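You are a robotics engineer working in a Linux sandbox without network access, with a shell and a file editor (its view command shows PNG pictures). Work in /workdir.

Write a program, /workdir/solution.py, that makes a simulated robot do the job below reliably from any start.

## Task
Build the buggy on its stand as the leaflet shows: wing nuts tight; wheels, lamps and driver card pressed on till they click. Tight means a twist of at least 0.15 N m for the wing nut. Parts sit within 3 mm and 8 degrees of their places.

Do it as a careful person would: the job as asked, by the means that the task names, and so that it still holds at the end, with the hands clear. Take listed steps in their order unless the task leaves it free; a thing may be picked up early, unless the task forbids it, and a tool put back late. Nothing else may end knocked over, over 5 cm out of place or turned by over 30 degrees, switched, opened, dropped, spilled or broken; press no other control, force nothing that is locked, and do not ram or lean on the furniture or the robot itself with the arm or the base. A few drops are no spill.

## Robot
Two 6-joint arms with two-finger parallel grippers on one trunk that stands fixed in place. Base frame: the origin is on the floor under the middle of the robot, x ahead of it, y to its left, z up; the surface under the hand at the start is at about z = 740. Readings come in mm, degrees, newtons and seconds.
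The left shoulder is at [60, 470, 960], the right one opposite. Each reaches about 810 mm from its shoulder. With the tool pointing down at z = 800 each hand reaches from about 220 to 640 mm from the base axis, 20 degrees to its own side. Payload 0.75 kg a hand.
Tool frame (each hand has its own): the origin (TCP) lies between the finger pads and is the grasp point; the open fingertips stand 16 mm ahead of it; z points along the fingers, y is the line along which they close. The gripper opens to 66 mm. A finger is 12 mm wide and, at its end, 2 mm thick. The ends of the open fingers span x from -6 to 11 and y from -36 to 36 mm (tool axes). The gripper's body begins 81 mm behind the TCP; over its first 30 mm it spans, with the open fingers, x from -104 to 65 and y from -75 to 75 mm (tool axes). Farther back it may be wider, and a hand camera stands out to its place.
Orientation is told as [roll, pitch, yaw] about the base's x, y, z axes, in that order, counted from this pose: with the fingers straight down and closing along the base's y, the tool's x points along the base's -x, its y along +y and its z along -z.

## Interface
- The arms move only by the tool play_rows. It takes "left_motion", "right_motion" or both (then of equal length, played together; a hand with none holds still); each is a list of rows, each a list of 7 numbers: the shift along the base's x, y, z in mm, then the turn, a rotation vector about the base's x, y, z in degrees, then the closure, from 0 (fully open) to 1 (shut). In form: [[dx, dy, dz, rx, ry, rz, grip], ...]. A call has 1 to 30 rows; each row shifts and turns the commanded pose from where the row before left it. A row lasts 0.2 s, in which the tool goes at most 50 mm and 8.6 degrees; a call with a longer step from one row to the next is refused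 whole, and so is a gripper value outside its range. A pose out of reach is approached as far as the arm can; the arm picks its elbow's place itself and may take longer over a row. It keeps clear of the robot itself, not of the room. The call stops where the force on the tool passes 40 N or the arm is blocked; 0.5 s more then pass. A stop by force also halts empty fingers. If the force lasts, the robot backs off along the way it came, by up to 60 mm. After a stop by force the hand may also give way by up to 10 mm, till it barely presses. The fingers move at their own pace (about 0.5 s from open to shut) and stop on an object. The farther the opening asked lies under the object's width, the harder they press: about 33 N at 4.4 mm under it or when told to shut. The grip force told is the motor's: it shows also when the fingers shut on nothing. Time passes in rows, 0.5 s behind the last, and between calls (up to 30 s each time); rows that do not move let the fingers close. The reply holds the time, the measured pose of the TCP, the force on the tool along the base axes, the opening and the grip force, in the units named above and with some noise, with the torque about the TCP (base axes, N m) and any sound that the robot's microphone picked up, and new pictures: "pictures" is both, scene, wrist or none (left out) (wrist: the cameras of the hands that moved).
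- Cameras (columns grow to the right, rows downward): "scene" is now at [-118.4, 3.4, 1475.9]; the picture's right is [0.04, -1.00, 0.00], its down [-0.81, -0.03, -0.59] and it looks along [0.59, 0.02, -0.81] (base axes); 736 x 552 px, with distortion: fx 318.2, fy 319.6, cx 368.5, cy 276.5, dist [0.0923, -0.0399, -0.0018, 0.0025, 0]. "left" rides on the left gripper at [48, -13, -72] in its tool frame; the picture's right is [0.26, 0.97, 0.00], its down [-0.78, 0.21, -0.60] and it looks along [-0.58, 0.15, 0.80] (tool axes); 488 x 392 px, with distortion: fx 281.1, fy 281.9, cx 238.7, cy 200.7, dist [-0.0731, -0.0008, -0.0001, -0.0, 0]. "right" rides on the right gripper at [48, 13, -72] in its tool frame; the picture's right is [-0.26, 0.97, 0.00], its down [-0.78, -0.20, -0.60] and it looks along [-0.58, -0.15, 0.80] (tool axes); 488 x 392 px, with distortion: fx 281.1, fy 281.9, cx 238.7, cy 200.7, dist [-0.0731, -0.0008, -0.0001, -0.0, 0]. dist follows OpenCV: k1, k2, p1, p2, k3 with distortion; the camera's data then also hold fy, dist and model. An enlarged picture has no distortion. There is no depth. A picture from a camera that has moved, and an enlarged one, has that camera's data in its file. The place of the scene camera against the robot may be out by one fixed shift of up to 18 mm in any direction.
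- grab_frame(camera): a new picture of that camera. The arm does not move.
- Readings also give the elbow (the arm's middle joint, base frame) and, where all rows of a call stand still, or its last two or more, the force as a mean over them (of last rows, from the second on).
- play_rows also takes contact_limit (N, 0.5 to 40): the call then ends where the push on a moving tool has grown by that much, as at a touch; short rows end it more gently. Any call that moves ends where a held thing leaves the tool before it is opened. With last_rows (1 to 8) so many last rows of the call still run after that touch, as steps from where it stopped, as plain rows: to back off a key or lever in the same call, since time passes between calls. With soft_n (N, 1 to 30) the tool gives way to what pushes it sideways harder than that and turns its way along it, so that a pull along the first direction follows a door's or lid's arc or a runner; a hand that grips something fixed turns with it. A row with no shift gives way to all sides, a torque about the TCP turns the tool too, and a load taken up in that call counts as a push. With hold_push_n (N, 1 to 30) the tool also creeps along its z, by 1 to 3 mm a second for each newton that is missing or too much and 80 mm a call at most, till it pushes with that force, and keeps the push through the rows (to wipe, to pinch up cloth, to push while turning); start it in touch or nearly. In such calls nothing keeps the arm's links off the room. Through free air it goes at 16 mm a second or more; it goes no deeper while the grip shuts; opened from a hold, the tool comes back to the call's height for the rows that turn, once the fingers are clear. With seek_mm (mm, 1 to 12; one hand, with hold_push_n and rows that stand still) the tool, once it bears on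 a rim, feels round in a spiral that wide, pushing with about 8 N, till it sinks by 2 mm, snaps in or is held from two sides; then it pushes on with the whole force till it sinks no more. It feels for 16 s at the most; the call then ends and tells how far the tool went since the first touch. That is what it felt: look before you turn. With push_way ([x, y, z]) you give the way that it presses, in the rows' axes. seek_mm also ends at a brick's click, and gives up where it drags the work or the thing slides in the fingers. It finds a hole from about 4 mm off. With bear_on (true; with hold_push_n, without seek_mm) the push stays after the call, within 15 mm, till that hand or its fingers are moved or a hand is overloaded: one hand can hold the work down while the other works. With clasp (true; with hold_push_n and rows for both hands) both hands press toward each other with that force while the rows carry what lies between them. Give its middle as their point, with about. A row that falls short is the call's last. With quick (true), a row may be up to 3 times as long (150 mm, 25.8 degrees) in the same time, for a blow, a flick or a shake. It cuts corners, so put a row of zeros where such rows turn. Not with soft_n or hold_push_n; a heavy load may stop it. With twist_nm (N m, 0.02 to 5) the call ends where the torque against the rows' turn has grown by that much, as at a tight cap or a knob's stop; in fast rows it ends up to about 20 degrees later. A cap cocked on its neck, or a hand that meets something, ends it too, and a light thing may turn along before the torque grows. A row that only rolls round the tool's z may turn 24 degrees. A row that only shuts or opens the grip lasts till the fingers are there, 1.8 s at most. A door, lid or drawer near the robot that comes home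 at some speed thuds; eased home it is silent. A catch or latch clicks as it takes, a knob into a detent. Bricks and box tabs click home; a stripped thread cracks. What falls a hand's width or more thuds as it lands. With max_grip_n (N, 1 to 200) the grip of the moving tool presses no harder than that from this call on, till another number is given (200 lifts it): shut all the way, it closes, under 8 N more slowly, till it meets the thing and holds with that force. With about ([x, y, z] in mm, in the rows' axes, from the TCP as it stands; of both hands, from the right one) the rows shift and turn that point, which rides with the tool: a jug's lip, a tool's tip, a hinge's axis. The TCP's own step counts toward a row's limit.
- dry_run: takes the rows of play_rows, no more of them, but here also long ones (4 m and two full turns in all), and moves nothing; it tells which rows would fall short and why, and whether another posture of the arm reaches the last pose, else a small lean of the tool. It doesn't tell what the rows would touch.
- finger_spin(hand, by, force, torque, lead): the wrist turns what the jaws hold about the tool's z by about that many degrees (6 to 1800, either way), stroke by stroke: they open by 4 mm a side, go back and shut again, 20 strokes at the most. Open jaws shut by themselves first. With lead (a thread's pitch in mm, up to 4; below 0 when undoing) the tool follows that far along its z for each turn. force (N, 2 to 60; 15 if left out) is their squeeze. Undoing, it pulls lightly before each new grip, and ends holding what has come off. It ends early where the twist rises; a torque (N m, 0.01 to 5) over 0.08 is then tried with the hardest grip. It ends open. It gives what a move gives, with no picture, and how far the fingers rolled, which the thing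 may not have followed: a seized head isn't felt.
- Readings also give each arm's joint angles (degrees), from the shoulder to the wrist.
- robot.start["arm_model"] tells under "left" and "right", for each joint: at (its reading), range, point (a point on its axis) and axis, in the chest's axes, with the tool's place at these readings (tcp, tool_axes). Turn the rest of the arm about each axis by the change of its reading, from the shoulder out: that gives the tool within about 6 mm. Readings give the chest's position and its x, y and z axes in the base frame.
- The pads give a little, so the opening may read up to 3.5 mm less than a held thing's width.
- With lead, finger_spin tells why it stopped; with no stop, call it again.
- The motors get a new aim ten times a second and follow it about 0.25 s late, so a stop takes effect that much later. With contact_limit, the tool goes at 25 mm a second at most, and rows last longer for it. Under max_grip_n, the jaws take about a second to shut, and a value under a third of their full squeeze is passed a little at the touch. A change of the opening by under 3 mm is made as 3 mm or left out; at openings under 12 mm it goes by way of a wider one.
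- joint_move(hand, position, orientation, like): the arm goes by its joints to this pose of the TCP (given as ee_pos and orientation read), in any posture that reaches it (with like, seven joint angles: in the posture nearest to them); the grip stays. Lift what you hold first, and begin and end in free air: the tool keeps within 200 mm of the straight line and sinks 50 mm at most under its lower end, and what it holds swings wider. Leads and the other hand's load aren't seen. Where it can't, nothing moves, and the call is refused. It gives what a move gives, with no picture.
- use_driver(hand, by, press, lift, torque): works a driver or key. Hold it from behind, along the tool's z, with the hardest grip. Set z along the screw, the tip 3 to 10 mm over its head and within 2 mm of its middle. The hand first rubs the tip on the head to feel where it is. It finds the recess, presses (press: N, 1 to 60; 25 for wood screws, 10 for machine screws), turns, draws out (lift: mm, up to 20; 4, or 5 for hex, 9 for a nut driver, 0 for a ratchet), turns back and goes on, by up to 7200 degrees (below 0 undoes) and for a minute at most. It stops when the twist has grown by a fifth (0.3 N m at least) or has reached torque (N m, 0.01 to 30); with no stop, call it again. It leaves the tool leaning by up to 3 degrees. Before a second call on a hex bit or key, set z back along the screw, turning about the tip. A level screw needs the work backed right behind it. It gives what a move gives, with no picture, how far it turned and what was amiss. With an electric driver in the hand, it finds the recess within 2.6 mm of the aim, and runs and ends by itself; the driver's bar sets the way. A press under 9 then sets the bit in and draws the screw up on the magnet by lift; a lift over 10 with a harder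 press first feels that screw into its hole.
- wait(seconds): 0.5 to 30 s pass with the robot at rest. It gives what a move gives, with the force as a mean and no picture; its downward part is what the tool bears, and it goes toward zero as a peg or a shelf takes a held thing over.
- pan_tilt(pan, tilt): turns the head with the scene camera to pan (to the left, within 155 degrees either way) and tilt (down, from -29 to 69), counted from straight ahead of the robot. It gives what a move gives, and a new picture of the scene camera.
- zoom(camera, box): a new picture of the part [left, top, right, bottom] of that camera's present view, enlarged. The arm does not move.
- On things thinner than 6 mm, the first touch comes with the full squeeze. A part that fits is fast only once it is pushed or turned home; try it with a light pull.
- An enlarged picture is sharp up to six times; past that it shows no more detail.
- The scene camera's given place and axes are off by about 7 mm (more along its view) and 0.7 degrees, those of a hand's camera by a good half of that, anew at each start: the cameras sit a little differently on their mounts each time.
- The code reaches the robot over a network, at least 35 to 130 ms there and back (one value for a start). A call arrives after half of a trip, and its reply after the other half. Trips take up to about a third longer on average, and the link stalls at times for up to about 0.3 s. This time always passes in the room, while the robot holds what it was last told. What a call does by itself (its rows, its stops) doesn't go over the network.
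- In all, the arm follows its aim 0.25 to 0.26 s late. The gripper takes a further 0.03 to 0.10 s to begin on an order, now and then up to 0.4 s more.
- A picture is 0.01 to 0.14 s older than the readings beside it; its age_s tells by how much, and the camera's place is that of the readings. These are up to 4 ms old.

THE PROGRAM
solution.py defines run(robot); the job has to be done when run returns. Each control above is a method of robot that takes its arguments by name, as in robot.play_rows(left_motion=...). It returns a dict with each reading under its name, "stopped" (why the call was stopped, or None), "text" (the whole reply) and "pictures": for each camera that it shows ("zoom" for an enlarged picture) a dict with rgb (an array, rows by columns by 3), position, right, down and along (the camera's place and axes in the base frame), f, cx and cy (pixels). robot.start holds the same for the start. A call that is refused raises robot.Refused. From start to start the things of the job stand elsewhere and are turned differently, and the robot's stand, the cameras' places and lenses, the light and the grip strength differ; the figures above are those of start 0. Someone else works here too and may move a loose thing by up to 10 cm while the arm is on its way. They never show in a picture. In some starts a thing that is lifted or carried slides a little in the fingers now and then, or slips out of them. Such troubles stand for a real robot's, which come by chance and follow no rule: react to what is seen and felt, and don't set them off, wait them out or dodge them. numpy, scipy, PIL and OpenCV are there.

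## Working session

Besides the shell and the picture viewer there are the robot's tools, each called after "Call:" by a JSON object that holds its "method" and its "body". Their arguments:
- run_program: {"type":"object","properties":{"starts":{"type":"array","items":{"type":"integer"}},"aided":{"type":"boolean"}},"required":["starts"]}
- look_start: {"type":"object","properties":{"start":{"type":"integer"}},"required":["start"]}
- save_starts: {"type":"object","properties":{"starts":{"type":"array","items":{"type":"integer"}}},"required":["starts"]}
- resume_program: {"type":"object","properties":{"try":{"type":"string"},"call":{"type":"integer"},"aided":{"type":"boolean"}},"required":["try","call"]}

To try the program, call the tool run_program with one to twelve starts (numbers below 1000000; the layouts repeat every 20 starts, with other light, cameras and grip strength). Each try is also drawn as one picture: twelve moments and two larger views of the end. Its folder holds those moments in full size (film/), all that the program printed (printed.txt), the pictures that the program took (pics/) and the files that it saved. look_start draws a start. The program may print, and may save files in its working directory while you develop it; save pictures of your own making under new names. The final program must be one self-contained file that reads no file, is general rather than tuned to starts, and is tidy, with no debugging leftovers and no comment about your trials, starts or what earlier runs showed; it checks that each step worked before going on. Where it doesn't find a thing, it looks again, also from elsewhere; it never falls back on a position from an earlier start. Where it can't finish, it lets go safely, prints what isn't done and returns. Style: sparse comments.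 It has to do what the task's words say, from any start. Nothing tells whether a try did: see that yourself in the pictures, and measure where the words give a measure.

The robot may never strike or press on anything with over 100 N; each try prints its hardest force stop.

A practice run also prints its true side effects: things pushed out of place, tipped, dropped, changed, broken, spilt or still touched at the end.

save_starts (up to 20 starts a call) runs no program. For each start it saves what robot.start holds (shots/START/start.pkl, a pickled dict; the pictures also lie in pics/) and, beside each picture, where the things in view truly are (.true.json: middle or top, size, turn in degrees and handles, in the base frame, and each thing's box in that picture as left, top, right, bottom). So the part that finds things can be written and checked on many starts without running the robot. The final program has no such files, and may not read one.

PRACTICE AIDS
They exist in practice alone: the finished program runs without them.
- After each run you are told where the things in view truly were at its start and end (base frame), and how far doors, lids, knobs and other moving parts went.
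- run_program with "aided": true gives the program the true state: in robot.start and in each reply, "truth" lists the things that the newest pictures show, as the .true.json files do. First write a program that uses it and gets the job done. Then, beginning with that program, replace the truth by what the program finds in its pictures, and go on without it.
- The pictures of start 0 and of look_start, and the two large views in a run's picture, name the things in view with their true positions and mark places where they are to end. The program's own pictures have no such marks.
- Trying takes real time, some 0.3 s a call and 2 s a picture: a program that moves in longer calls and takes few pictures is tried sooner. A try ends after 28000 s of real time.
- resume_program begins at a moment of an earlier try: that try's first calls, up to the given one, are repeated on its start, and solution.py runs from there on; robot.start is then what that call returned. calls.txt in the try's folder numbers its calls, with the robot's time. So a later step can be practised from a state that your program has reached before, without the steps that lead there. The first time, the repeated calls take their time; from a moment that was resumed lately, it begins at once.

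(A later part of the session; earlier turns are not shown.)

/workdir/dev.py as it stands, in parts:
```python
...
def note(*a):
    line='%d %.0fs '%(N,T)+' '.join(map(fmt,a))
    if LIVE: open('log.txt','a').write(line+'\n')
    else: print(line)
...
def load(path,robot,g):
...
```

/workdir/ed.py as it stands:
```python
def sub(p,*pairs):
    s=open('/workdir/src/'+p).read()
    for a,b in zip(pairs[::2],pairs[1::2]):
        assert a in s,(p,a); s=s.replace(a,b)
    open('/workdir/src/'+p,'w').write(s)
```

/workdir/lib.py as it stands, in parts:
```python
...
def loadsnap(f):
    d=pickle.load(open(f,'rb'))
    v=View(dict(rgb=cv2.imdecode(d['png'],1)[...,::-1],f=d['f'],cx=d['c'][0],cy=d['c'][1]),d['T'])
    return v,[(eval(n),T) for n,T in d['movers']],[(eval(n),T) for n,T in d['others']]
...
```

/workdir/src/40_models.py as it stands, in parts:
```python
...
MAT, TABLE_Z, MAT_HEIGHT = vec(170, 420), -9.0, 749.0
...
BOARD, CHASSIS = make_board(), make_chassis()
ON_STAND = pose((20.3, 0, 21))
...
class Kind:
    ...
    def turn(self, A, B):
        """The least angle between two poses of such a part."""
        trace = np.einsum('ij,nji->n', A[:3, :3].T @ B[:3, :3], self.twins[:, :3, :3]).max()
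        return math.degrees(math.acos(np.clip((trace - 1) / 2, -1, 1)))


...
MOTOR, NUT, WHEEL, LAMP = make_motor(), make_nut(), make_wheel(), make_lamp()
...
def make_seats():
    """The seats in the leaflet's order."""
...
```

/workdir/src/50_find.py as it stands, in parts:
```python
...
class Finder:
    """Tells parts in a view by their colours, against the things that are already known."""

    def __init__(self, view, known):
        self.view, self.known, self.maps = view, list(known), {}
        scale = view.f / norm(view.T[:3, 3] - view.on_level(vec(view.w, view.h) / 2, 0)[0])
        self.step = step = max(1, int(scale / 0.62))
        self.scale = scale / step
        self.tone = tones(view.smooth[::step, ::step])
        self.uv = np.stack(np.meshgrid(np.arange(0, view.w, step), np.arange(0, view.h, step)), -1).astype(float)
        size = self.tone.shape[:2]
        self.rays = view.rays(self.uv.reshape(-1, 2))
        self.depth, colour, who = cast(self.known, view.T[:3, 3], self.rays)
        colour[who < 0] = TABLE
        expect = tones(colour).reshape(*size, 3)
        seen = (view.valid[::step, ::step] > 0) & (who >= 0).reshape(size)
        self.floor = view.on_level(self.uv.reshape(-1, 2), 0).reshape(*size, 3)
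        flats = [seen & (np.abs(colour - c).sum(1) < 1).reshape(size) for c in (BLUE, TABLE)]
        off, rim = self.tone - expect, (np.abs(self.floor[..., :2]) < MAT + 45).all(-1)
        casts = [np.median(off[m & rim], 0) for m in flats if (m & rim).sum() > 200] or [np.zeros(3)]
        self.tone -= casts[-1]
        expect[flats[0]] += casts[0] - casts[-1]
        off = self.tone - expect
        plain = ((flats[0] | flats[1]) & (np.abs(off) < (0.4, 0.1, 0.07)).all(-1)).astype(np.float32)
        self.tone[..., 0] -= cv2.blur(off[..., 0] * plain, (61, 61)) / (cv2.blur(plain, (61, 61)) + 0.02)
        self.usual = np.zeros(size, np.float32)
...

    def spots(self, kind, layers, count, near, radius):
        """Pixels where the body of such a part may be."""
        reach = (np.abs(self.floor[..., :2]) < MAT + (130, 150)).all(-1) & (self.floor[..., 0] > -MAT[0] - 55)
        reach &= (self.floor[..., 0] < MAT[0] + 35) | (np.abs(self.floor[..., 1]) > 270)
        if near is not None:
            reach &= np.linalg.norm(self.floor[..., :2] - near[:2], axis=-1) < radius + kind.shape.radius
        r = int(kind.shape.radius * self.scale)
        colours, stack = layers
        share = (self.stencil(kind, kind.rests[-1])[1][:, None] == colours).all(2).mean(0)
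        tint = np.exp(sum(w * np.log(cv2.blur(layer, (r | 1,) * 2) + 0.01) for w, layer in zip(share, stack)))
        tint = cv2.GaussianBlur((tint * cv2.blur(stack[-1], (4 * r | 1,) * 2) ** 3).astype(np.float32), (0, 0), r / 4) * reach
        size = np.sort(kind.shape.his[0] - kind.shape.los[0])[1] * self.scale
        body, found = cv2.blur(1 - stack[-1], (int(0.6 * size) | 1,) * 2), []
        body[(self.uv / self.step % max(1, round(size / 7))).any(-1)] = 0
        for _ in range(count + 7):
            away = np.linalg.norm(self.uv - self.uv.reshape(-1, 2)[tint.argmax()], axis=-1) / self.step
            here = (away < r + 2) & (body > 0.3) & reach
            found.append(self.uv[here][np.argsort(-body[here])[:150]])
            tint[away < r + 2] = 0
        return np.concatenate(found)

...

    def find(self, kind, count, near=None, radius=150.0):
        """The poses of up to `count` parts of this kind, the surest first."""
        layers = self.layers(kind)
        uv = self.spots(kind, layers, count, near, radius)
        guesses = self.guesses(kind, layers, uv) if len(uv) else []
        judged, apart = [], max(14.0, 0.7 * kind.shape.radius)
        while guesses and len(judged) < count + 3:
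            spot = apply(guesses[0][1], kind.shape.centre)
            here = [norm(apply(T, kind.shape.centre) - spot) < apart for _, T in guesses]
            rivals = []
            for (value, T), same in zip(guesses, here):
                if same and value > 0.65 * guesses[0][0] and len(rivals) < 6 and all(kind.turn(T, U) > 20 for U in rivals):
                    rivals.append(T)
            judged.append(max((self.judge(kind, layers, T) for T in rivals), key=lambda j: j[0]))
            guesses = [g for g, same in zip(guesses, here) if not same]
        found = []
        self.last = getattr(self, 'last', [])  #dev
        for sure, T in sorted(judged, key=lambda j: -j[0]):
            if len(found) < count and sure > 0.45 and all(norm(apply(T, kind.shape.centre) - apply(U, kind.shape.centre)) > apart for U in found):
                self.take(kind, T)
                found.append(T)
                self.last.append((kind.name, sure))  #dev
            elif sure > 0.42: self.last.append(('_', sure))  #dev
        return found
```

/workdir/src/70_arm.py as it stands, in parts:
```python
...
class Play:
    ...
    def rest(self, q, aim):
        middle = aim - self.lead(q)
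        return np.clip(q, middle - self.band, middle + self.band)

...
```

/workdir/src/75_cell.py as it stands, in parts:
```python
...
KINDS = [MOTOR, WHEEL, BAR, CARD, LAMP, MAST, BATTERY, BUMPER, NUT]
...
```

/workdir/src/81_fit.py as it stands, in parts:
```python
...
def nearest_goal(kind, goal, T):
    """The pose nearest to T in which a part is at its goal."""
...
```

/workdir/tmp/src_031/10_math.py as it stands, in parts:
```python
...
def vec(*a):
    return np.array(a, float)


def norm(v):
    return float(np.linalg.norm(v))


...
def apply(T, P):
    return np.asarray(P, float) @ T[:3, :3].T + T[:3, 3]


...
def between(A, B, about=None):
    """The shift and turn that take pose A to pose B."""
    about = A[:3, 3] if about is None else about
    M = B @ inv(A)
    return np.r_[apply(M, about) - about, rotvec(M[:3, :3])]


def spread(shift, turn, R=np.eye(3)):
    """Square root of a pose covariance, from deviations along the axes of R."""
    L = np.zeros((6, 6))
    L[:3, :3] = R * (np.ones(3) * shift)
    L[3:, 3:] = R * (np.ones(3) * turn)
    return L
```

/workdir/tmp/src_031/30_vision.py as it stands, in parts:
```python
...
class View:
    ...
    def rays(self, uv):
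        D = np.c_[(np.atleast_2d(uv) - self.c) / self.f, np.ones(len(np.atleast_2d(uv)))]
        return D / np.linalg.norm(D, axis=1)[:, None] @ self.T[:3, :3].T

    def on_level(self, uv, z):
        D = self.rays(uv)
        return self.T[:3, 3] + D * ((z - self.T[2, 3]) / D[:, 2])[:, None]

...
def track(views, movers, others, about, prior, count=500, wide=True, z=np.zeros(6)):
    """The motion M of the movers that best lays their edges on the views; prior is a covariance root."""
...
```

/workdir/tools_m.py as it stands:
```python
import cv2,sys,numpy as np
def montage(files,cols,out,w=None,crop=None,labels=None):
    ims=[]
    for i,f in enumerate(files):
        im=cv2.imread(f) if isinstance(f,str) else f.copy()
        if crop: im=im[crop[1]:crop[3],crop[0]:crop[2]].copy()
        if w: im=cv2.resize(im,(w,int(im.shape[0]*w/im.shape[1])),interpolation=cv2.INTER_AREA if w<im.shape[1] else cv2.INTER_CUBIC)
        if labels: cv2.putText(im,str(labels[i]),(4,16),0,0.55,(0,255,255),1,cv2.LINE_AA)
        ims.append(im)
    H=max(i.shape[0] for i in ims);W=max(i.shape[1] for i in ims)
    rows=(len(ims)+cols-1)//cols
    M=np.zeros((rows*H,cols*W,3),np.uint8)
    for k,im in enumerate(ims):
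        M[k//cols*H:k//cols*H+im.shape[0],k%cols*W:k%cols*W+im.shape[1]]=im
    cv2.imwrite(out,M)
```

View /workdir/tmp/a.png

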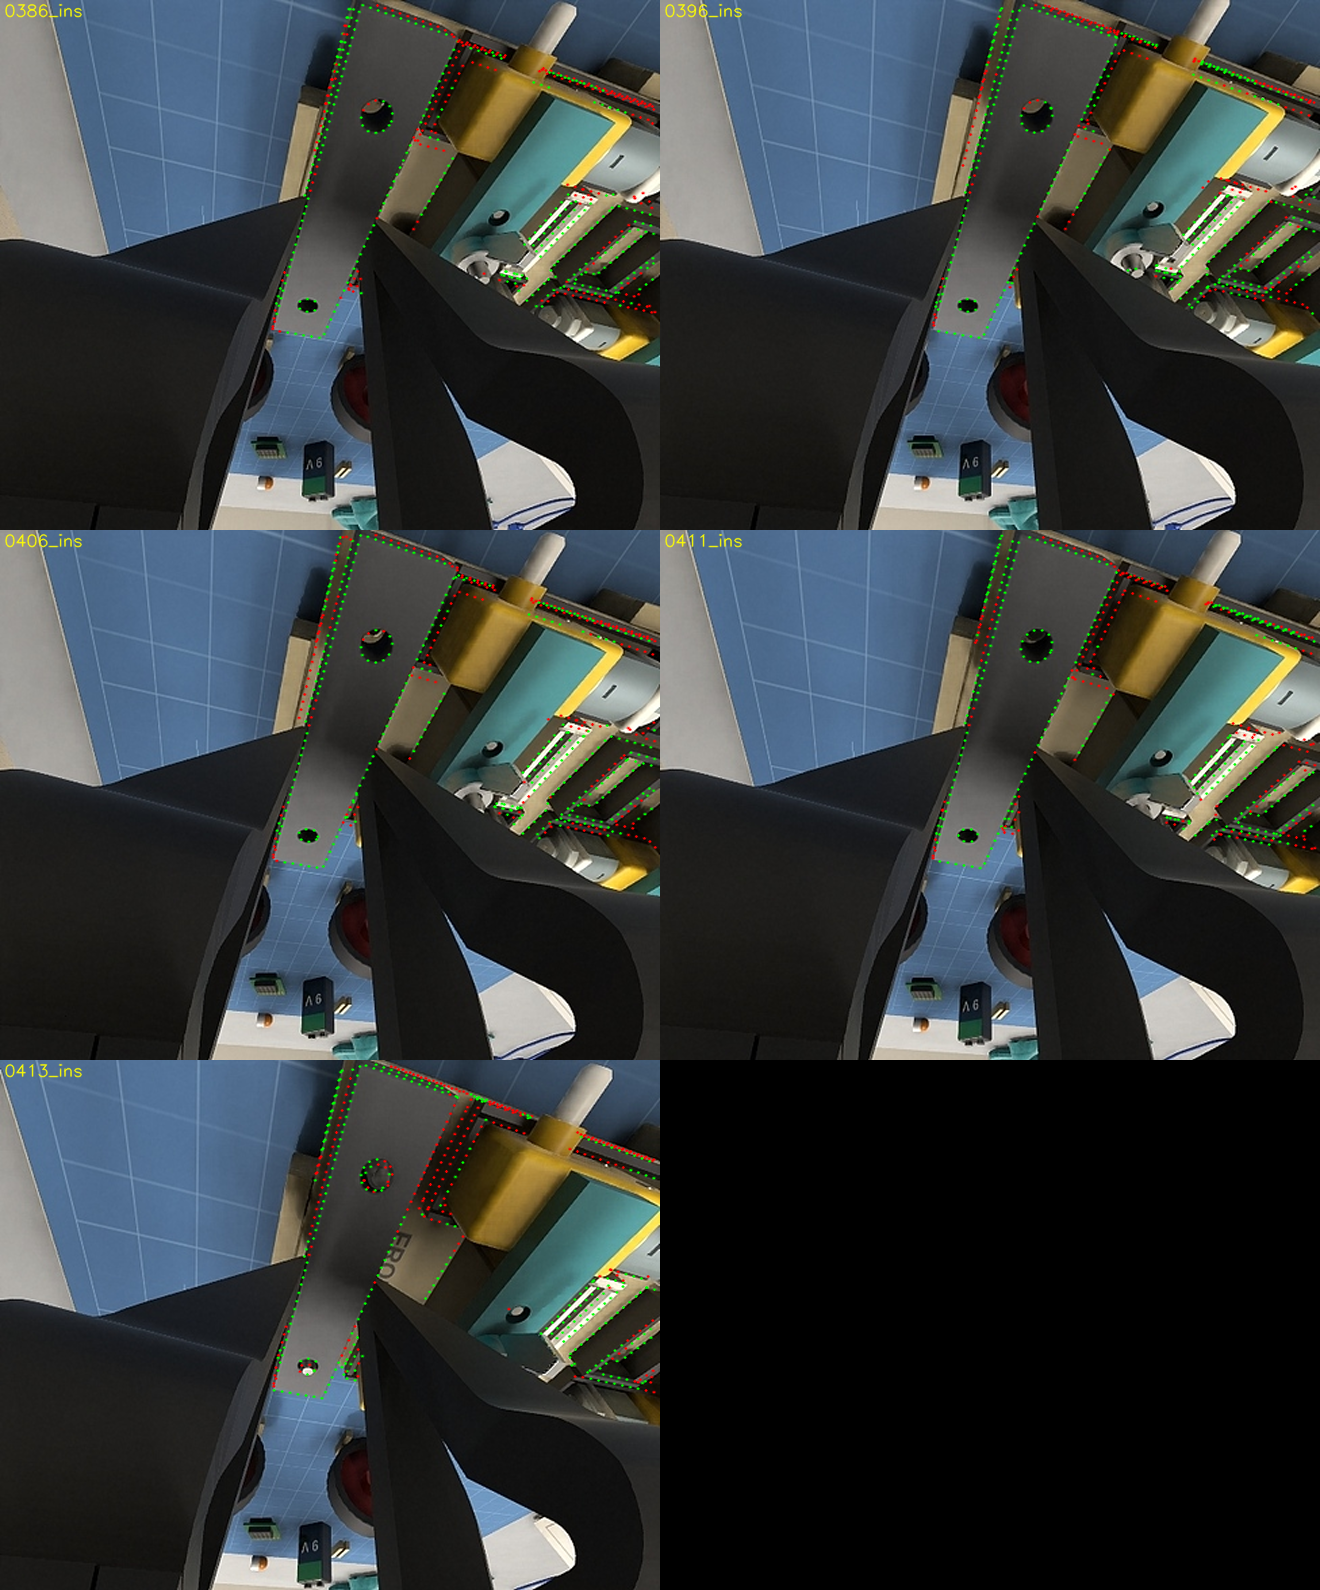

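```bash
cd /workdir; export OMP_NUM_THREADS=1; cat > t41.py <<'E'
from lib import *
for f in sorted(glob.glob('runs/%s*/dbg/*_ins.pkl'%sys.argv[1])):
    v,m,o=loadsnap(f); load=m[0]; ab=load[1][:3,3]
    out=[]
    for pr,n in((spread((.5,.5,.25),(.15,.15,.7)),400),(spread((.7,.7,.35),(.2,.2,1.)),700)):
        fit=track([v],[(CHASSIS,ON_STAND)],o+[load],ON_STAND[:3,3],pr,n)
        out+=[between(ON_STAND,fit.M@ON_STAND,ab)[[0,1,2,5]],'c',between(ON_STAND,fit.M@ON_STAND)[:2],fit.quality,'|']
    dev.note(f[-12:-8],'old',between(ON_STAND,m[1][1],ab)[[0,1,2,5]],'|',*out)
E
python t41.py 032
```

```text
0 0s 0331 old [1.7 -1.5 0.4 -1.2] | [1.8 -2.0 0.4 -1.4] c [0.0 -0.4] 0.54 | [1.9 -1.9 0.5 -1.5] c [0.0 -0.3] 0.54 |
0 0s 0333 old [1.7 -1.5 0.3 -1.4] | [1.8 -1.7 0.5 -1.5] c [-0.0 0.0] 0.51 | [1.8 -1.7 0.6 -1.5] c [-0.0 0.1] 0.51 |
0 0s 0336 old [1.5 -1.5 0.4 -1.4] | [1.6 -1.7 0.5 -1.5] c [0.0 0.0] 0.62 | [1.6 -1.7 0.6 -1.5] c [0.1 0.0] 0.62 |
0 0s 0338 old [1.4 -1.5 0.4 -1.4] | [1.5 -1.7 0.5 -1.6] c [-0.0 0.1] 0.64 | [1.5 -1.7 0.6 -1.6] c [0.0 0.1] 0.64 |
0 0s 0377 old [0.1 0.2 -0.0 -0.3] | [0.1 0.3 -0.1 -0.4] c [0.2 -0.4] 0.45 | [0.1 0.4 0.1 -0.8] c [0.0 -0.7] 0.44 |
0 0s 0379 old [0.2 0.2 -0.1 -0.3] | [0.2 0.5 -0.0 -0.6] c [0.1 -0.5] 0.43 | [-0.0 0.6 0.1 -0.8] c [-0.0 -0.6] 0.43 |
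0 0s 0386 old [0.3 -0.4 -0.1 0.1] | [0.3 -0.5 -0.2 0.2] c [0.3 -0.1] 0.42 | [-0.6 3.0 0.9 -1.5] c [-0.7 0.5] 0.50 |
0 0s 0396 old [0.2 0.2 0.0 -0.3] | [-0.1 0.7 0.4 -0.8] c [-0.1 -0.7] 0.43 | [-0.4 1.2 1.0 -1.4] c [-0.6 -1.2] 0.44 |
0 0s 0406 old [0.3 -0.3 -0.1 -0.1] | [0.3 -0.1 -0.1 -0.3] c [0.2 -0.5] 0.43 | [0.1 0.0 0.1 -0.4] c [0.1 -0.5] 0.44 |
0 0s 0411 old [-0.2 -0.3 0.3 -0.0] | [-0.3 -0.1 0.6 -0.3] c [-0.3 -0.6] 0.49 | [-0.4 0.2 1.0 -0.5] c [-0.5 -0.7] 0.48 |
0 0s 0413 old [-0.5 0.6 0.5 -0.3] | [-0.6 0.9 1.2 -0.5] c [-0.7 0.0] 0.47 | [-0.6 0.8 1.5 -0.5] c [-0.7 0.1] 0.46 |
0 0s 0538 old [0.1 0.7 0.0 -0.4] | [0.3 1.0 0.2 -0.6] c [-0.1 0.0] 0.56 | [0.3 1.0 0.3 -0.5] c [-0.1 0.0] 0.56 |
0 0s 0540 old [0.3 0.8 0.1 -0.5] | [0.5 1.3 0.3 -0.8] c [0.1 -0.1] 0.57 | [0.5 1.3 0.4 -0.8] c [0.0 -0.1] 0.54 |
0 0s 0548 old [0.3 0.5 0.0 -0.4] | [0.5 0.9 0.2 -0.7] c [0.0 -0.2] 0.54 | [0.5 0.9 0.3 -0.7] c [0.0 -0.2] 0.54 |
0 0s 0550 old [0.4 -0.3 -0.1 -0.1] | [0.4 -0.2 -0.1 -0.1] c [0.2 -0.5] 0.54 | [0.4 -0.6 -0.3 -0.1] c [0.4 -0.6] 0.55 |
0 0s 0569 old [0.3 -0.3 -0.1 0.0] | [0.3 -0.2 -0.1 -0.0] c [0.3 -0.2] 0.51 | [0.3 -0.2 -0.2 0.0] c [0.3 -0.2] 0.53 |
0 0s 0571 old [0.4 -0.2 -0.1 0.1] | [0.4 -0.2 -0.1 0.1] c [0.4 -0.1] 0.47 | [0.3 -0.2 -0.3 0.2] c [0.4 -0.2] 0.46 |
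0 0s 0574 old [0.5 -0.3 -0.2 0.1] | [0.6 -0.3 -0.2 0.2] c [0.6 -0.2] 0.46 | [0.6 -0.2 -0.4 0.1] c [0.6 -0.2] 0.44 |
0 0s 0576 old [0.4 -0.2 -0.1 0.1] | [0.4 -0.0 -0.2 -0.1] c [0.4 -0.0] 0.45 | [0.6 -0.1 -0.4 -0.1] c [0.6 -0.1] 0.46 |
0 0s 0594 old [0.4 -0.2 0.2 -0.0] | [0.4 -0.2 0.2 -0.1] c [0.4 -0.1] 0.56 | [0.3 -0.2 0.3 -0.0] c [0.4 -0.2] 0.57 |
0 0s 0596 old [0.2 -0.2 0.2 -0.0] | [0.2 -0.2 0.2 -0.0] c [0.2 -0.2] 0.57 | [0.2 -0.2 0.3 -0.1] c [0.2 -0.1] 0.58 |
0 0s 0599 old [0.2 -0.2 0.3 0.0] | [0.2 -0.1 0.3 -0.0] c [0.3 -0.1] 0.60 | [0.2 -0.1 0.3 -0.0] c [0.2 -0.1] 0.59 |
0 0s 0601 old [0.1 -0.3 0.1 0.0] | [0.1 -0.3 0.1 0.0] c [0.1 -0.3] 0.60 | [0.1 -0.3 0.1 0.0] c [0.1 -0.3] 0.59 |
0 0s 0616 old [0.1 -0.3 -0.0 0.1] | [0.1 -0.5 -0.0 -0.1] c [0.1 -0.3] 0.50 | [0.3 -0.5 -0.1 -0.1] c [0.3 -0.4] 0.52 |
0 0s 0618 old [0.2 -0.4 -0.1 -0.0] | [0.1 -0.6 -0.0 -0.2] c [0.1 -0.3] 0.56 | [0.1 -0.6 -0.2 -0.0] c [0.1 -0.5] 0.59 |
0 0s 0624 old [0.3 -0.3 -0.0 -0.0] | [0.2 -0.3 -0.0 -0.1] c [0.2 -0.1] 0.59 | [0.2 -0.3 -0.2 0.0] c [0.2 -0.3] 0.54 |
0 0s 0626 old [0.4 0.2 -0.0 0.1] | [0.3 0.3 -0.1 0.2] c [0.3 0.0] 0.58 | [0.2 0.2 -0.1 0.1] c [0.2 -0.1] 0.51 |
```

```bash
cd /workdir; export OMP_NUM_THREADS=1; cat > t41.py <<'E'
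from lib import *
seats=make_seats()
for f in sorted(glob.glob('runs/%s*/dbg/*_ins.pkl'%sys.argv[1]))[:19]:
    v,m,o=loadsnap(f); load=m[0]; ab=load[1][:3,3]
    on=[];rest=[]
    for sh,T in o:
        s=[s for s in seats if s.kind.shape is sh and s.kind is not NUT and norm((ON_STAND@s.T)[:3,3]-T[:3,3])<5]
        if s: on.append((sh,nearest_goal(s[0].kind,ON_STAND@s[0].T,T)))
        else: rest.append((sh,T))
    out=[]
    for pr,n in((spread((.5,.5,.25),(.15,.15,.7)),600),(spread((.7,.7,.35),(.2,.2,1.)),700)):
        fit=track([v],[(CHASSIS,ON_STAND)]+on,rest+[load],ON_STAND[:3,3],pr,n)
        out+=[between(ON_STAND,fit.M@ON_STAND,ab)[[0,1,2,5]],'c',between(ON_STAND,fit.M@ON_STAND)[:2],fit.quality,'|']
    fit=track([v],[(BOARD,np.eye(4))],rest[1:]+on+[load,(CHASSIS,ON_STAND)],ab,spread(.7,.3),600)
    dev.note(f[-12:-8],len(on),*out,'board',between(np.eye(4),fit.M,ab),fit.quality)
E
python t41.py 032
```

```text
0 0s 0331 6 [1.7 -2.0 0.5 -1.4] c [0.0 -0.4] 0.49 | [1.7 -2.0 0.6 -1.4] c [0.0 -0.4] 0.50 | board [-0.2 -0.1 0.1 0.0 -0.1 -0.0] 0.77
0 0s 0333 6 [1.8 -1.8 0.6 -1.6] c [-0.1 0.0] 0.50 | [1.8 -1.8 0.7 -1.6] c [-0.0 0.0] 0.49 | board [-0.2 0.2 0.0 0.0 -0.1 -0.0] 0.75
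0 0s 0336 6 [1.6 -1.8 0.7 -1.6] c [-0.0 0.0] 0.56 | [1.6 -1.8 0.7 -1.6] c [0.0 0.0] 0.58 | board [-0.2 0.2 -0.0 -0.0 -0.1 -0.0] 0.76
0 0s 0338 6 [1.4 -1.7 0.5 -1.6] c [-0.0 0.1] 0.59 | [1.5 -1.7 0.6 -1.6] c [-0.0 0.1] 0.59 | board [-0.2 0.2 0.0 -0.1 -0.1 -0.1] 0.77
0 0s 0377 7 [0.5 2.6 0.4 -1.6] c [0.3 0.1] 0.50 | [0.5 2.5 0.7 -1.5] c [0.2 0.2] 0.50 | board [-0.4 0.0 -0.1 -0.0 -0.2 0.2] 0.57
0 0s 0379 7 [0.4 2.8 0.5 -1.6] c [0.2 0.2] 0.49 | [0.1 2.5 1.0 -1.5] c [-0.1 0.3] 0.49 | board [-0.3 0.0 -0.1 0.0 -0.2 0.1] 0.58
0 0s 0386 7 [0.5 2.9 0.4 -1.6] c [0.3 0.3] 0.51 | [0.3 2.8 0.9 -1.5] c [0.0 0.4] 0.48 | board [-0.3 0.2 0.0 0.0 -0.2 0.2] 0.58
0 0s 0396 7 [0.4 2.7 0.5 -1.5] c [0.3 0.4] 0.47 | [0.3 2.7 0.9 -1.5] c [0.1 0.4] 0.48 | board [-0.3 0.2 0.0 0.0 -0.2 0.1] 0.58
0 0s 0406 7 [0.4 2.5 0.7 -1.4] c [0.2 0.4] 0.49 | [0.2 2.5 1.2 -1.3] c [-0.2 0.5] 0.48 | board [-0.3 0.1 -0.0 -0.0 -0.2 0.2] 0.59
0 0s 0411 7 [0.2 2.2 0.7 -0.9] c [0.1 0.7] 0.49 | [0.1 2.0 1.1 -0.8] c [-0.1 0.8] 0.50 | board [-0.0 0.8 0.2 -0.0 -0.1 0.1] 0.62
0 0s 0413 7 [0.2 0.7 0.6 -0.6] c [0.2 -0.3] 0.45 | [-0.1 0.5 1.1 -0.4] c [-0.2 -0.0] 0.47 | board [0.0 -0.0 0.1 0.0 -0.1 0.0] 0.59
0 0s 0538 8 [0.8 0.7 0.3 -0.6] c [0.2 -0.3] 0.56 | [0.9 0.8 0.4 -0.7] c [0.3 -0.3] 0.56 | board [0.0 0.5 0.2 -0.1 -0.1 0.1] 0.75
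0 0s 0540 8 [0.9 0.9 0.3 -0.8] c [0.4 -0.5] 0.56 | [1.0 0.9 0.3 -0.8] c [0.4 -0.5] 0.56 | board [0.1 0.6 0.7 -0.0 -0.2 0.1] 0.80
0 0s 0548 8 [0.9 0.7 0.3 -0.8] c [0.3 -0.6] 0.53 | [0.9 0.7 0.4 -0.8] c [0.3 -0.6] 0.54 | board [0.1 0.4 0.6 -0.0 -0.2 0.1] 0.84
0 0s 0550 8 [0.9 -0.5 -0.1 -0.3] c [0.6 -0.9] 0.53 | [0.9 -0.5 -0.2 -0.3] c [0.7 -1.0] 0.55 | board [-0.2 0.3 0.1 -0.1 -0.2 0.0] 0.81
0 0s 0569 9 [0.5 -0.2 -0.2 -0.0] c [0.4 -0.1] 0.56 | [0.5 -0.2 -0.1 0.0] c [0.4 -0.2] 0.57 | board [-0.3 -0.0 -0.0 0.0 -0.1 0.0] 0.76
0 0s 0571 9 [0.4 -0.0 -0.3 -0.0] c [0.4 -0.0] 0.53 | [0.4 -0.1 -0.3 -0.0] c [0.4 -0.1] 0.50 | board [-0.5 0.3 0.3 -0.1 -0.0 -0.1] 0.77
0 0s 0574 9 [0.5 -0.2 -0.3 -0.0] c [0.5 -0.2] 0.51 | [0.5 -0.2 -0.2 0.0] c [0.4 -0.2] 0.50 | board [-0.5 0.3 0.2 -0.1 -0.1 -0.0] 0.75
0 0s 0576 9 [0.4 -0.2 -0.2 -0.0] c [0.4 -0.2] 0.50 | [0.4 -0.2 -0.2 -0.0] c [0.4 -0.2] 0.50 | board [-0.5 0.3 0.1 -0.1 -0.1 -0.0] 0.76
```

```bash
cd /workdir; export OMP_NUM_THREADS=1; cat > t42.py <<'E'
from lib import *
import time
fs=sorted(f for r in sys.argv[1:] for f in glob.glob('runs/%s*/dbg/*_part.pkl'%r))
last=None
for f in fs:
    v,m,o=loadsnap(f); sh,T=m[0]; kind=[k for k in KINDS if k.shape is sh][0]
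    if last is not None and last[0] is kind and norm(last[1]-T[:3,3])<8: continue
    last=kind,T[:3,3]
    t=time.time(); fd=Finder(v,o); t1=time.time()-t; r=fd.find(kind,1,T[:3,3]+vec(20,-15,0)); t2=time.time()-t
    dev.note(f[5:16],f[-13:-9],kind.name,'dist',norm(v.T[:3,3]-T[:3,3]),'step',fd.step,t1,t2,[('%.1f mm %.0f deg'%(norm(apply(U,sh.centre)-apply(T,sh.centre)),kind.turn(U,T))) for U in r],[(a,round(b,2)) for a,b in getattr(fd,'last',[])])
E
python t42.py 032 020_start0 029 2>&1 | tail -40
```

```text
/workdir/src/50_find.py:153: RuntimeWarning: invalid value encountered in scalar divide
  return np.exp(np.log(0.05 + means[..., :-1]) @ counts[:-1] / len(colour)) * (0.25 + 0.75 * means[..., -1] ** 2)
/workdir/src/50_find.py:153: RuntimeWarning: invalid value encountered in divide
  return np.exp(np.log(0.05 + means[..., :-1]) @ counts[:-1] / len(colour)) * (0.25 + 0.75 * means[..., -1] ** 2)
0 0s 020_start0/ 0018 motor dist 141.39 step 2 0.05 0.87 ['0.1 mm 0 deg'] [('motor', 0.83)]
0 0s 020_start0/ 0043 motor dist 134.52 step 2 0.05 1.13 [] []
0 0s 020_start0/ 0078 motor dist 136.40 step 2 0.04 1.26 ['13.9 mm 180 deg'] [('motor', 0.64)]
0 0s 020_start0/ 0106 motor dist 131.20 step 2 0.05 1.26 ['0.0 mm 0 deg'] [('motor', 0.77)]
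0 0s 020_start0/ 0145 clamp bar dist 131.90 step 2 0.05 0.67 ['0.1 mm 1 deg'] [('clamp bar', 0.68), ('_', 0.68)]
0 0s 020_start0/ 0167 clamp bar dist 126.98 step 2 0.05 0.80 ['0.0 mm 0 deg'] [('clamp bar', 0.7), ('_', 0.7), ('_', 0.43)]
0 0s 029_start12 0296 wing nut dist 125.17 step 2 0.04 0.68 ['1.3 mm 22 deg'] [('wing nut', 0.86), ('_', 0.59), ('_', 0.5)]
0 0s 029_start12 0312 wing nut dist 121.09 step 2 0.05 0.63 ['1.0 mm 18 deg'] [('wing nut', 0.95)]
0 0s 029_start12 0328 wing nut dist 124.29 step 2 0.06 0.76 ['0.0 mm 0 deg'] [('wing nut', 0.82), ('_', 0.5)]
0 0s 032_start12 0322 wheel dist 125.63 step 2 0.05 0.50 ['0.3 mm 7 deg'] [('wheel', 0.76)]
0 0s 032_start12 0365 bumper dist 123.12 step 2 0.04 0.76 ['4.5 mm 90 deg'] [('bumper', 0.5), ('_', 0.47), ('_', 0.45)]
0 0s 032_start12 0419 lamp dist 130.37 step 2 0.04 0.16 [] []
0 0s 032_start12 0434 lamp dist 122.78 step 2 0.06 0.17 ['0.1 mm 1 deg'] [('lamp', 0.91)]
0 0s 032_start12 0449 lamp dist 114.52 step 1 0.29 0.77 [] []
0 0s 032_start12 0559 driver card dist 139.46 step 1 0.18 0.69 ['6.9 mm 2 deg'] [('driver card', 0.69)]
0 0s 032_start12 0585 battery dist 155.28 step 2 0.04 0.91 ['0.0 mm 0 deg'] [('battery', 0.63)]
0 0s 032_start12 0607 flag mast dist 190.39 step 2 0.04 1.45 ['0.1 mm 0 deg'] [('flag mast', 0.71)]
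```

```bash
cd /workdir; export OMP_NUM_THREADS=1; cat > t_ed.py <<'E'
from ed import sub
sub('50_find.py',
"""    def __init__(self, view, known):
        self.view, self.known, self.maps = view, list(known), {}
        scale = view.f / norm(view.T[:3, 3] - view.on_level(vec(view.w, view.h) / 2, 0)[0])
""","""    def __init__(self, view, known, near, radius):
        self.view, self.known, self.maps = view, list(known), {}
        scale = view.f / norm(view.T[:3, 3] - near)
""",
"""        flats = [seen &""","""        self.field = (self.rays[:, 2] < -0.2).reshape(size) & (np.linalg.norm(self.floor[..., :2] - near[:2], axis=-1) < radius)
        flats = [seen &""",
"def spots(self, kind, layers, count, near, radius):","def spots(self, kind, layers, count):",
"""        reach = (np.abs(self.floor[..., :2]) < MAT + (130, 150)).all(-1) & (self.floor[..., 0] > -MAT[0] - 55)
        reach &= (self.floor[..., 0] < MAT[0] + 35) | (np.abs(self.floor[..., 1]) > 270)
        if near is not None:
            reach &= np.linalg.norm(self.floor[..., :2] - near[:2], axis=-1) < radius + kind.shape.radius
""","""        reach = (np.abs(self.floor[..., :2]) < MAT + (130, 200)).all(-1) & (self.floor[..., 0] > -MAT[0] - 55)
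        reach &= self.field & ((self.floor[..., 0] < MAT[0] + 35) | (np.abs(self.floor[..., 1]) > 270))
""",
"def find(self, kind, count, near=None, radius=150.0):","def find(self, kind, count):",
"self.spots(kind, layers, count, near, radius)","self.spots(kind, layers, count)",
"@ counts[:-1] / len(colour))","@ counts[:-1] / max(len(colour), 1))")
s=open('t42.py').read().replace("Finder(v,o)","Finder(v,o,T[:3,3]+vec(10,-8,0),140)").replace("fd.find(kind,1,T[:3,3]+vec(20,-15,0))","fd.find(kind,1)")
open('t42.py','w').write(s)
E
python t_ed.py; python t42.py 032 020_start4 029 2>&1 | tail -40; cat t17.py
```

```text
0 0s 020_start4/ 0017 motor dist 132.20 step 2 0.06 0.96 ['0.1 mm 0 deg'] [('motor', 0.8)]
0 0s 020_start4/ 0040 motor dist 139.31 step 2 0.05 0.83 ['0.1 mm 0 deg'] [('motor', 0.81)]
0 0s 020_start4/ 0057 motor dist 132.77 step 2 0.05 1.10 ['0.1 mm 0 deg'] [('motor', 0.83)]
0 0s 020_start4/ 0085 motor dist 136.46 step 2 0.05 1.21 ['0.0 mm 0 deg'] [('motor', 0.74)]
0 0s 020_start4/ 0107 motor dist 136.31 step 2 0.05 1.17 ['0.1 mm 0 deg'] [('motor', 0.77)]
0 0s 020_start4/ 0130 clamp bar dist 126.89 step 3 0.02 0.64 ['0.1 mm 1 deg'] [('clamp bar', 0.61), ('_', 0.51), ('_', 0.5)]
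0 0s 020_start4/ 0172 clamp bar dist 128.81 step 3 0.02 0.61 ['0.0 mm 0 deg'] [('clamp bar', 0.6), ('_', 0.43)]
0 0s 029_start12 0296 wing nut dist 125.17 step 3 0.02 0.62 ['1.3 mm 21 deg'] [('wing nut', 0.87), ('_', 0.55), ('_', 0.54), ('_', 0.45)]
0 0s 029_start12 0312 wing nut dist 121.09 step 3 0.03 0.57 ['1.0 mm 18 deg'] [('wing nut', 0.95), ('_', 0.53), ('_', 0.5)]
0 0s 029_start12 0328 wing nut dist 124.29 step 3 0.03 0.58 ['1.2 mm 18 deg'] [('wing nut', 0.82), ('_', 0.53), ('_', 0.47)]
0 0s 032_start12 0322 wheel dist 125.63 step 3 0.02 0.45 ['0.2 mm 4 deg'] [('wheel', 0.77)]
0 0s 032_start12 0365 bumper dist 123.12 step 3 0.02 0.87 ['17.4 mm 87 deg'] [('bumper', 0.49), ('_', 0.48), ('_', 0.48), ('_', 0.42)]
0 0s 032_start12 0419 lamp dist 130.37 step 3 0.02 0.22 [] []
0 0s 032_start12 0434 lamp dist 122.78 step 3 0.03 0.14 ['0.1 mm 0 deg'] [('lamp', 0.91)]
0 0s 032_start12 0449 lamp dist 114.52 step 3 0.03 0.16 ['0.1 mm 1 deg'] [('lamp', 0.87)]
0 0s 032_start12 0559 driver card dist 139.46 step 2 0.05 0.50 ['6.8 mm 2 deg'] [('driver card', 0.66)]
0 0s 032_start12 0585 battery dist 155.28 step 2 0.05 0.80 ['0.0 mm 0 deg'] [('battery', 0.63)]
0 0s 032_start12 0607 flag mast dist 190.39 step 2 0.05 1.30 ['0.1 mm 0 deg'] [('flag mast', 0.71), ('_', 0.47)]
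from lib import *
import time,sys,json
ORDER=[(MOTOR,4),(WHEEL,4),(BAR,2),(CARD,1),(LAMP,2),(MAST,1),(BATTERY,1),(BUMPER,1),(NUT,2)]
def scene(s):
    d=glob.glob(f'runs/00[45]_start{s}/pics')[0]
    TB=mat_pose(View(loadpic(d+'/002_scene.png')))
    v=mosaic([loadpic(d+f'/00{k}_zoom.png') for k in(3,4,5)]); T0=v.T.copy(); v.T=inv(TB)@v.T
    known=[(BOARD,np.eye(4)),(CHASSIS,ON_STAND)]
    for pr in(spread(6,(.8,.8,.6)),spread(2,.3)):
        f=track([v],known,[],vec(0,0,0),pr,900); v.T=inv(f.M)@v.T
    return v,known,T0@inv(v.T),f.quality
if __name__=='__main__':
  ims=[];out=pickle.load(open('tmp/found.pkl','rb')) if os.path.exists('tmp/found.pkl') else {}
  for s in map(int,sys.argv[1:]):
    t=time.time(); v,known,TB,q=scene(s); t1=time.time(); F=Finder(v,known); t2=time.time(); parts=[]
    for k,n in ORDER:
        f=F.find(k,n)
        if 0<len(f)<n: f+=F.find(k,n-len(f))
        parts+=[(k,T) for T in f]
    print(s,TB[:3,3].round(),rotvec(TB[:3,:3]).round(1),round(q,2),len(parts),'t %.1f %.1f %.1f'%(t1-t,t2-t1,time.time()-t2),' '.join('%s%d'%(n[:2] if n!='wing nut' else 'nu',100*x) for n,x in F.last))
    out=pickle.load(open('tmp/found.pkl','rb')); out[s]=(TB,[(k.name,T) for k,T in parts]); pickle.dump(out,open('tmp/found.pkl','wb'))
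    uv=v.project(np.array([[x,y,z] for x,z in((-220,0),(200,60)) for y in(-450,450)]))[0]; a=np.maximum(uv.min(0),0).astype(int); b=uv.max(0).astype(int)
    ims.append(overlay(v,[(k.shape,T) for k,T in parts],known,count=900)[a[1]:b[1],a[0]:b[0]])
    if len(sys.argv)==2: ims.append(cv2.resize(np.dstack([np.uint8(np.clip(F.usual*128,0,255))]*3),(v.w,v.h))[a[1]:b[1],a[0]:b[0]])
  montage(ims,1 if len(ims)<4 else 2,'tmp/a.png',w=1500 if len(ims)<4 else 980)
```

```bash
cd /workdir && ls && wc -l src/*
```

```text
__pycache__
build.py
cfg.json
crop.py
dev.py
dev0.py
dev1.py
dev2.py
e1.py
e10.py
e11.py
e2.py
e3.py
e4.py
e5.py
e6.py
e7.py
e8.py
e9.py
ed.py
est.py
kin.py
lib.py
pics
plot.py
pmodel.py
runs
shots
show.py
solution.py
src
start0
t1.py
t10.py
t11.py
t12.py
t13.py
t14.py
t15.py
t16.py
t17.py
t18.py
t19.py
t2.py
t20.py
t21.py
t22.py
t23.py
t24.py
t25.py
t26.py
t27.py
t28.py
t29.py
t3.py
t30.py
t31.py
t32.py
t33.py
t34.py
t35.py
t36.py
t37.py
t38.py
t39.py
t4.py
t40.py
t41.py
t42.py
t5.py
t6.py
t7.py
t8.py
t9.py
t_ed.py
tmp
tools_m.py
    77 src/10_math.py
   121 src/20_solids.py
   205 src/30_vision.py
   184 src/40_models.py
   104 src/45_hand.py
   251 src/50_find.py
   185 src/60_plan.py
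   350 src/70_arm.py
   113 src/75_cell.py
   126 src/80_skills.py
   241 src/81_fit.py
   114 src/82_screw.py
    81 src/90_main.py
  2152 total
```

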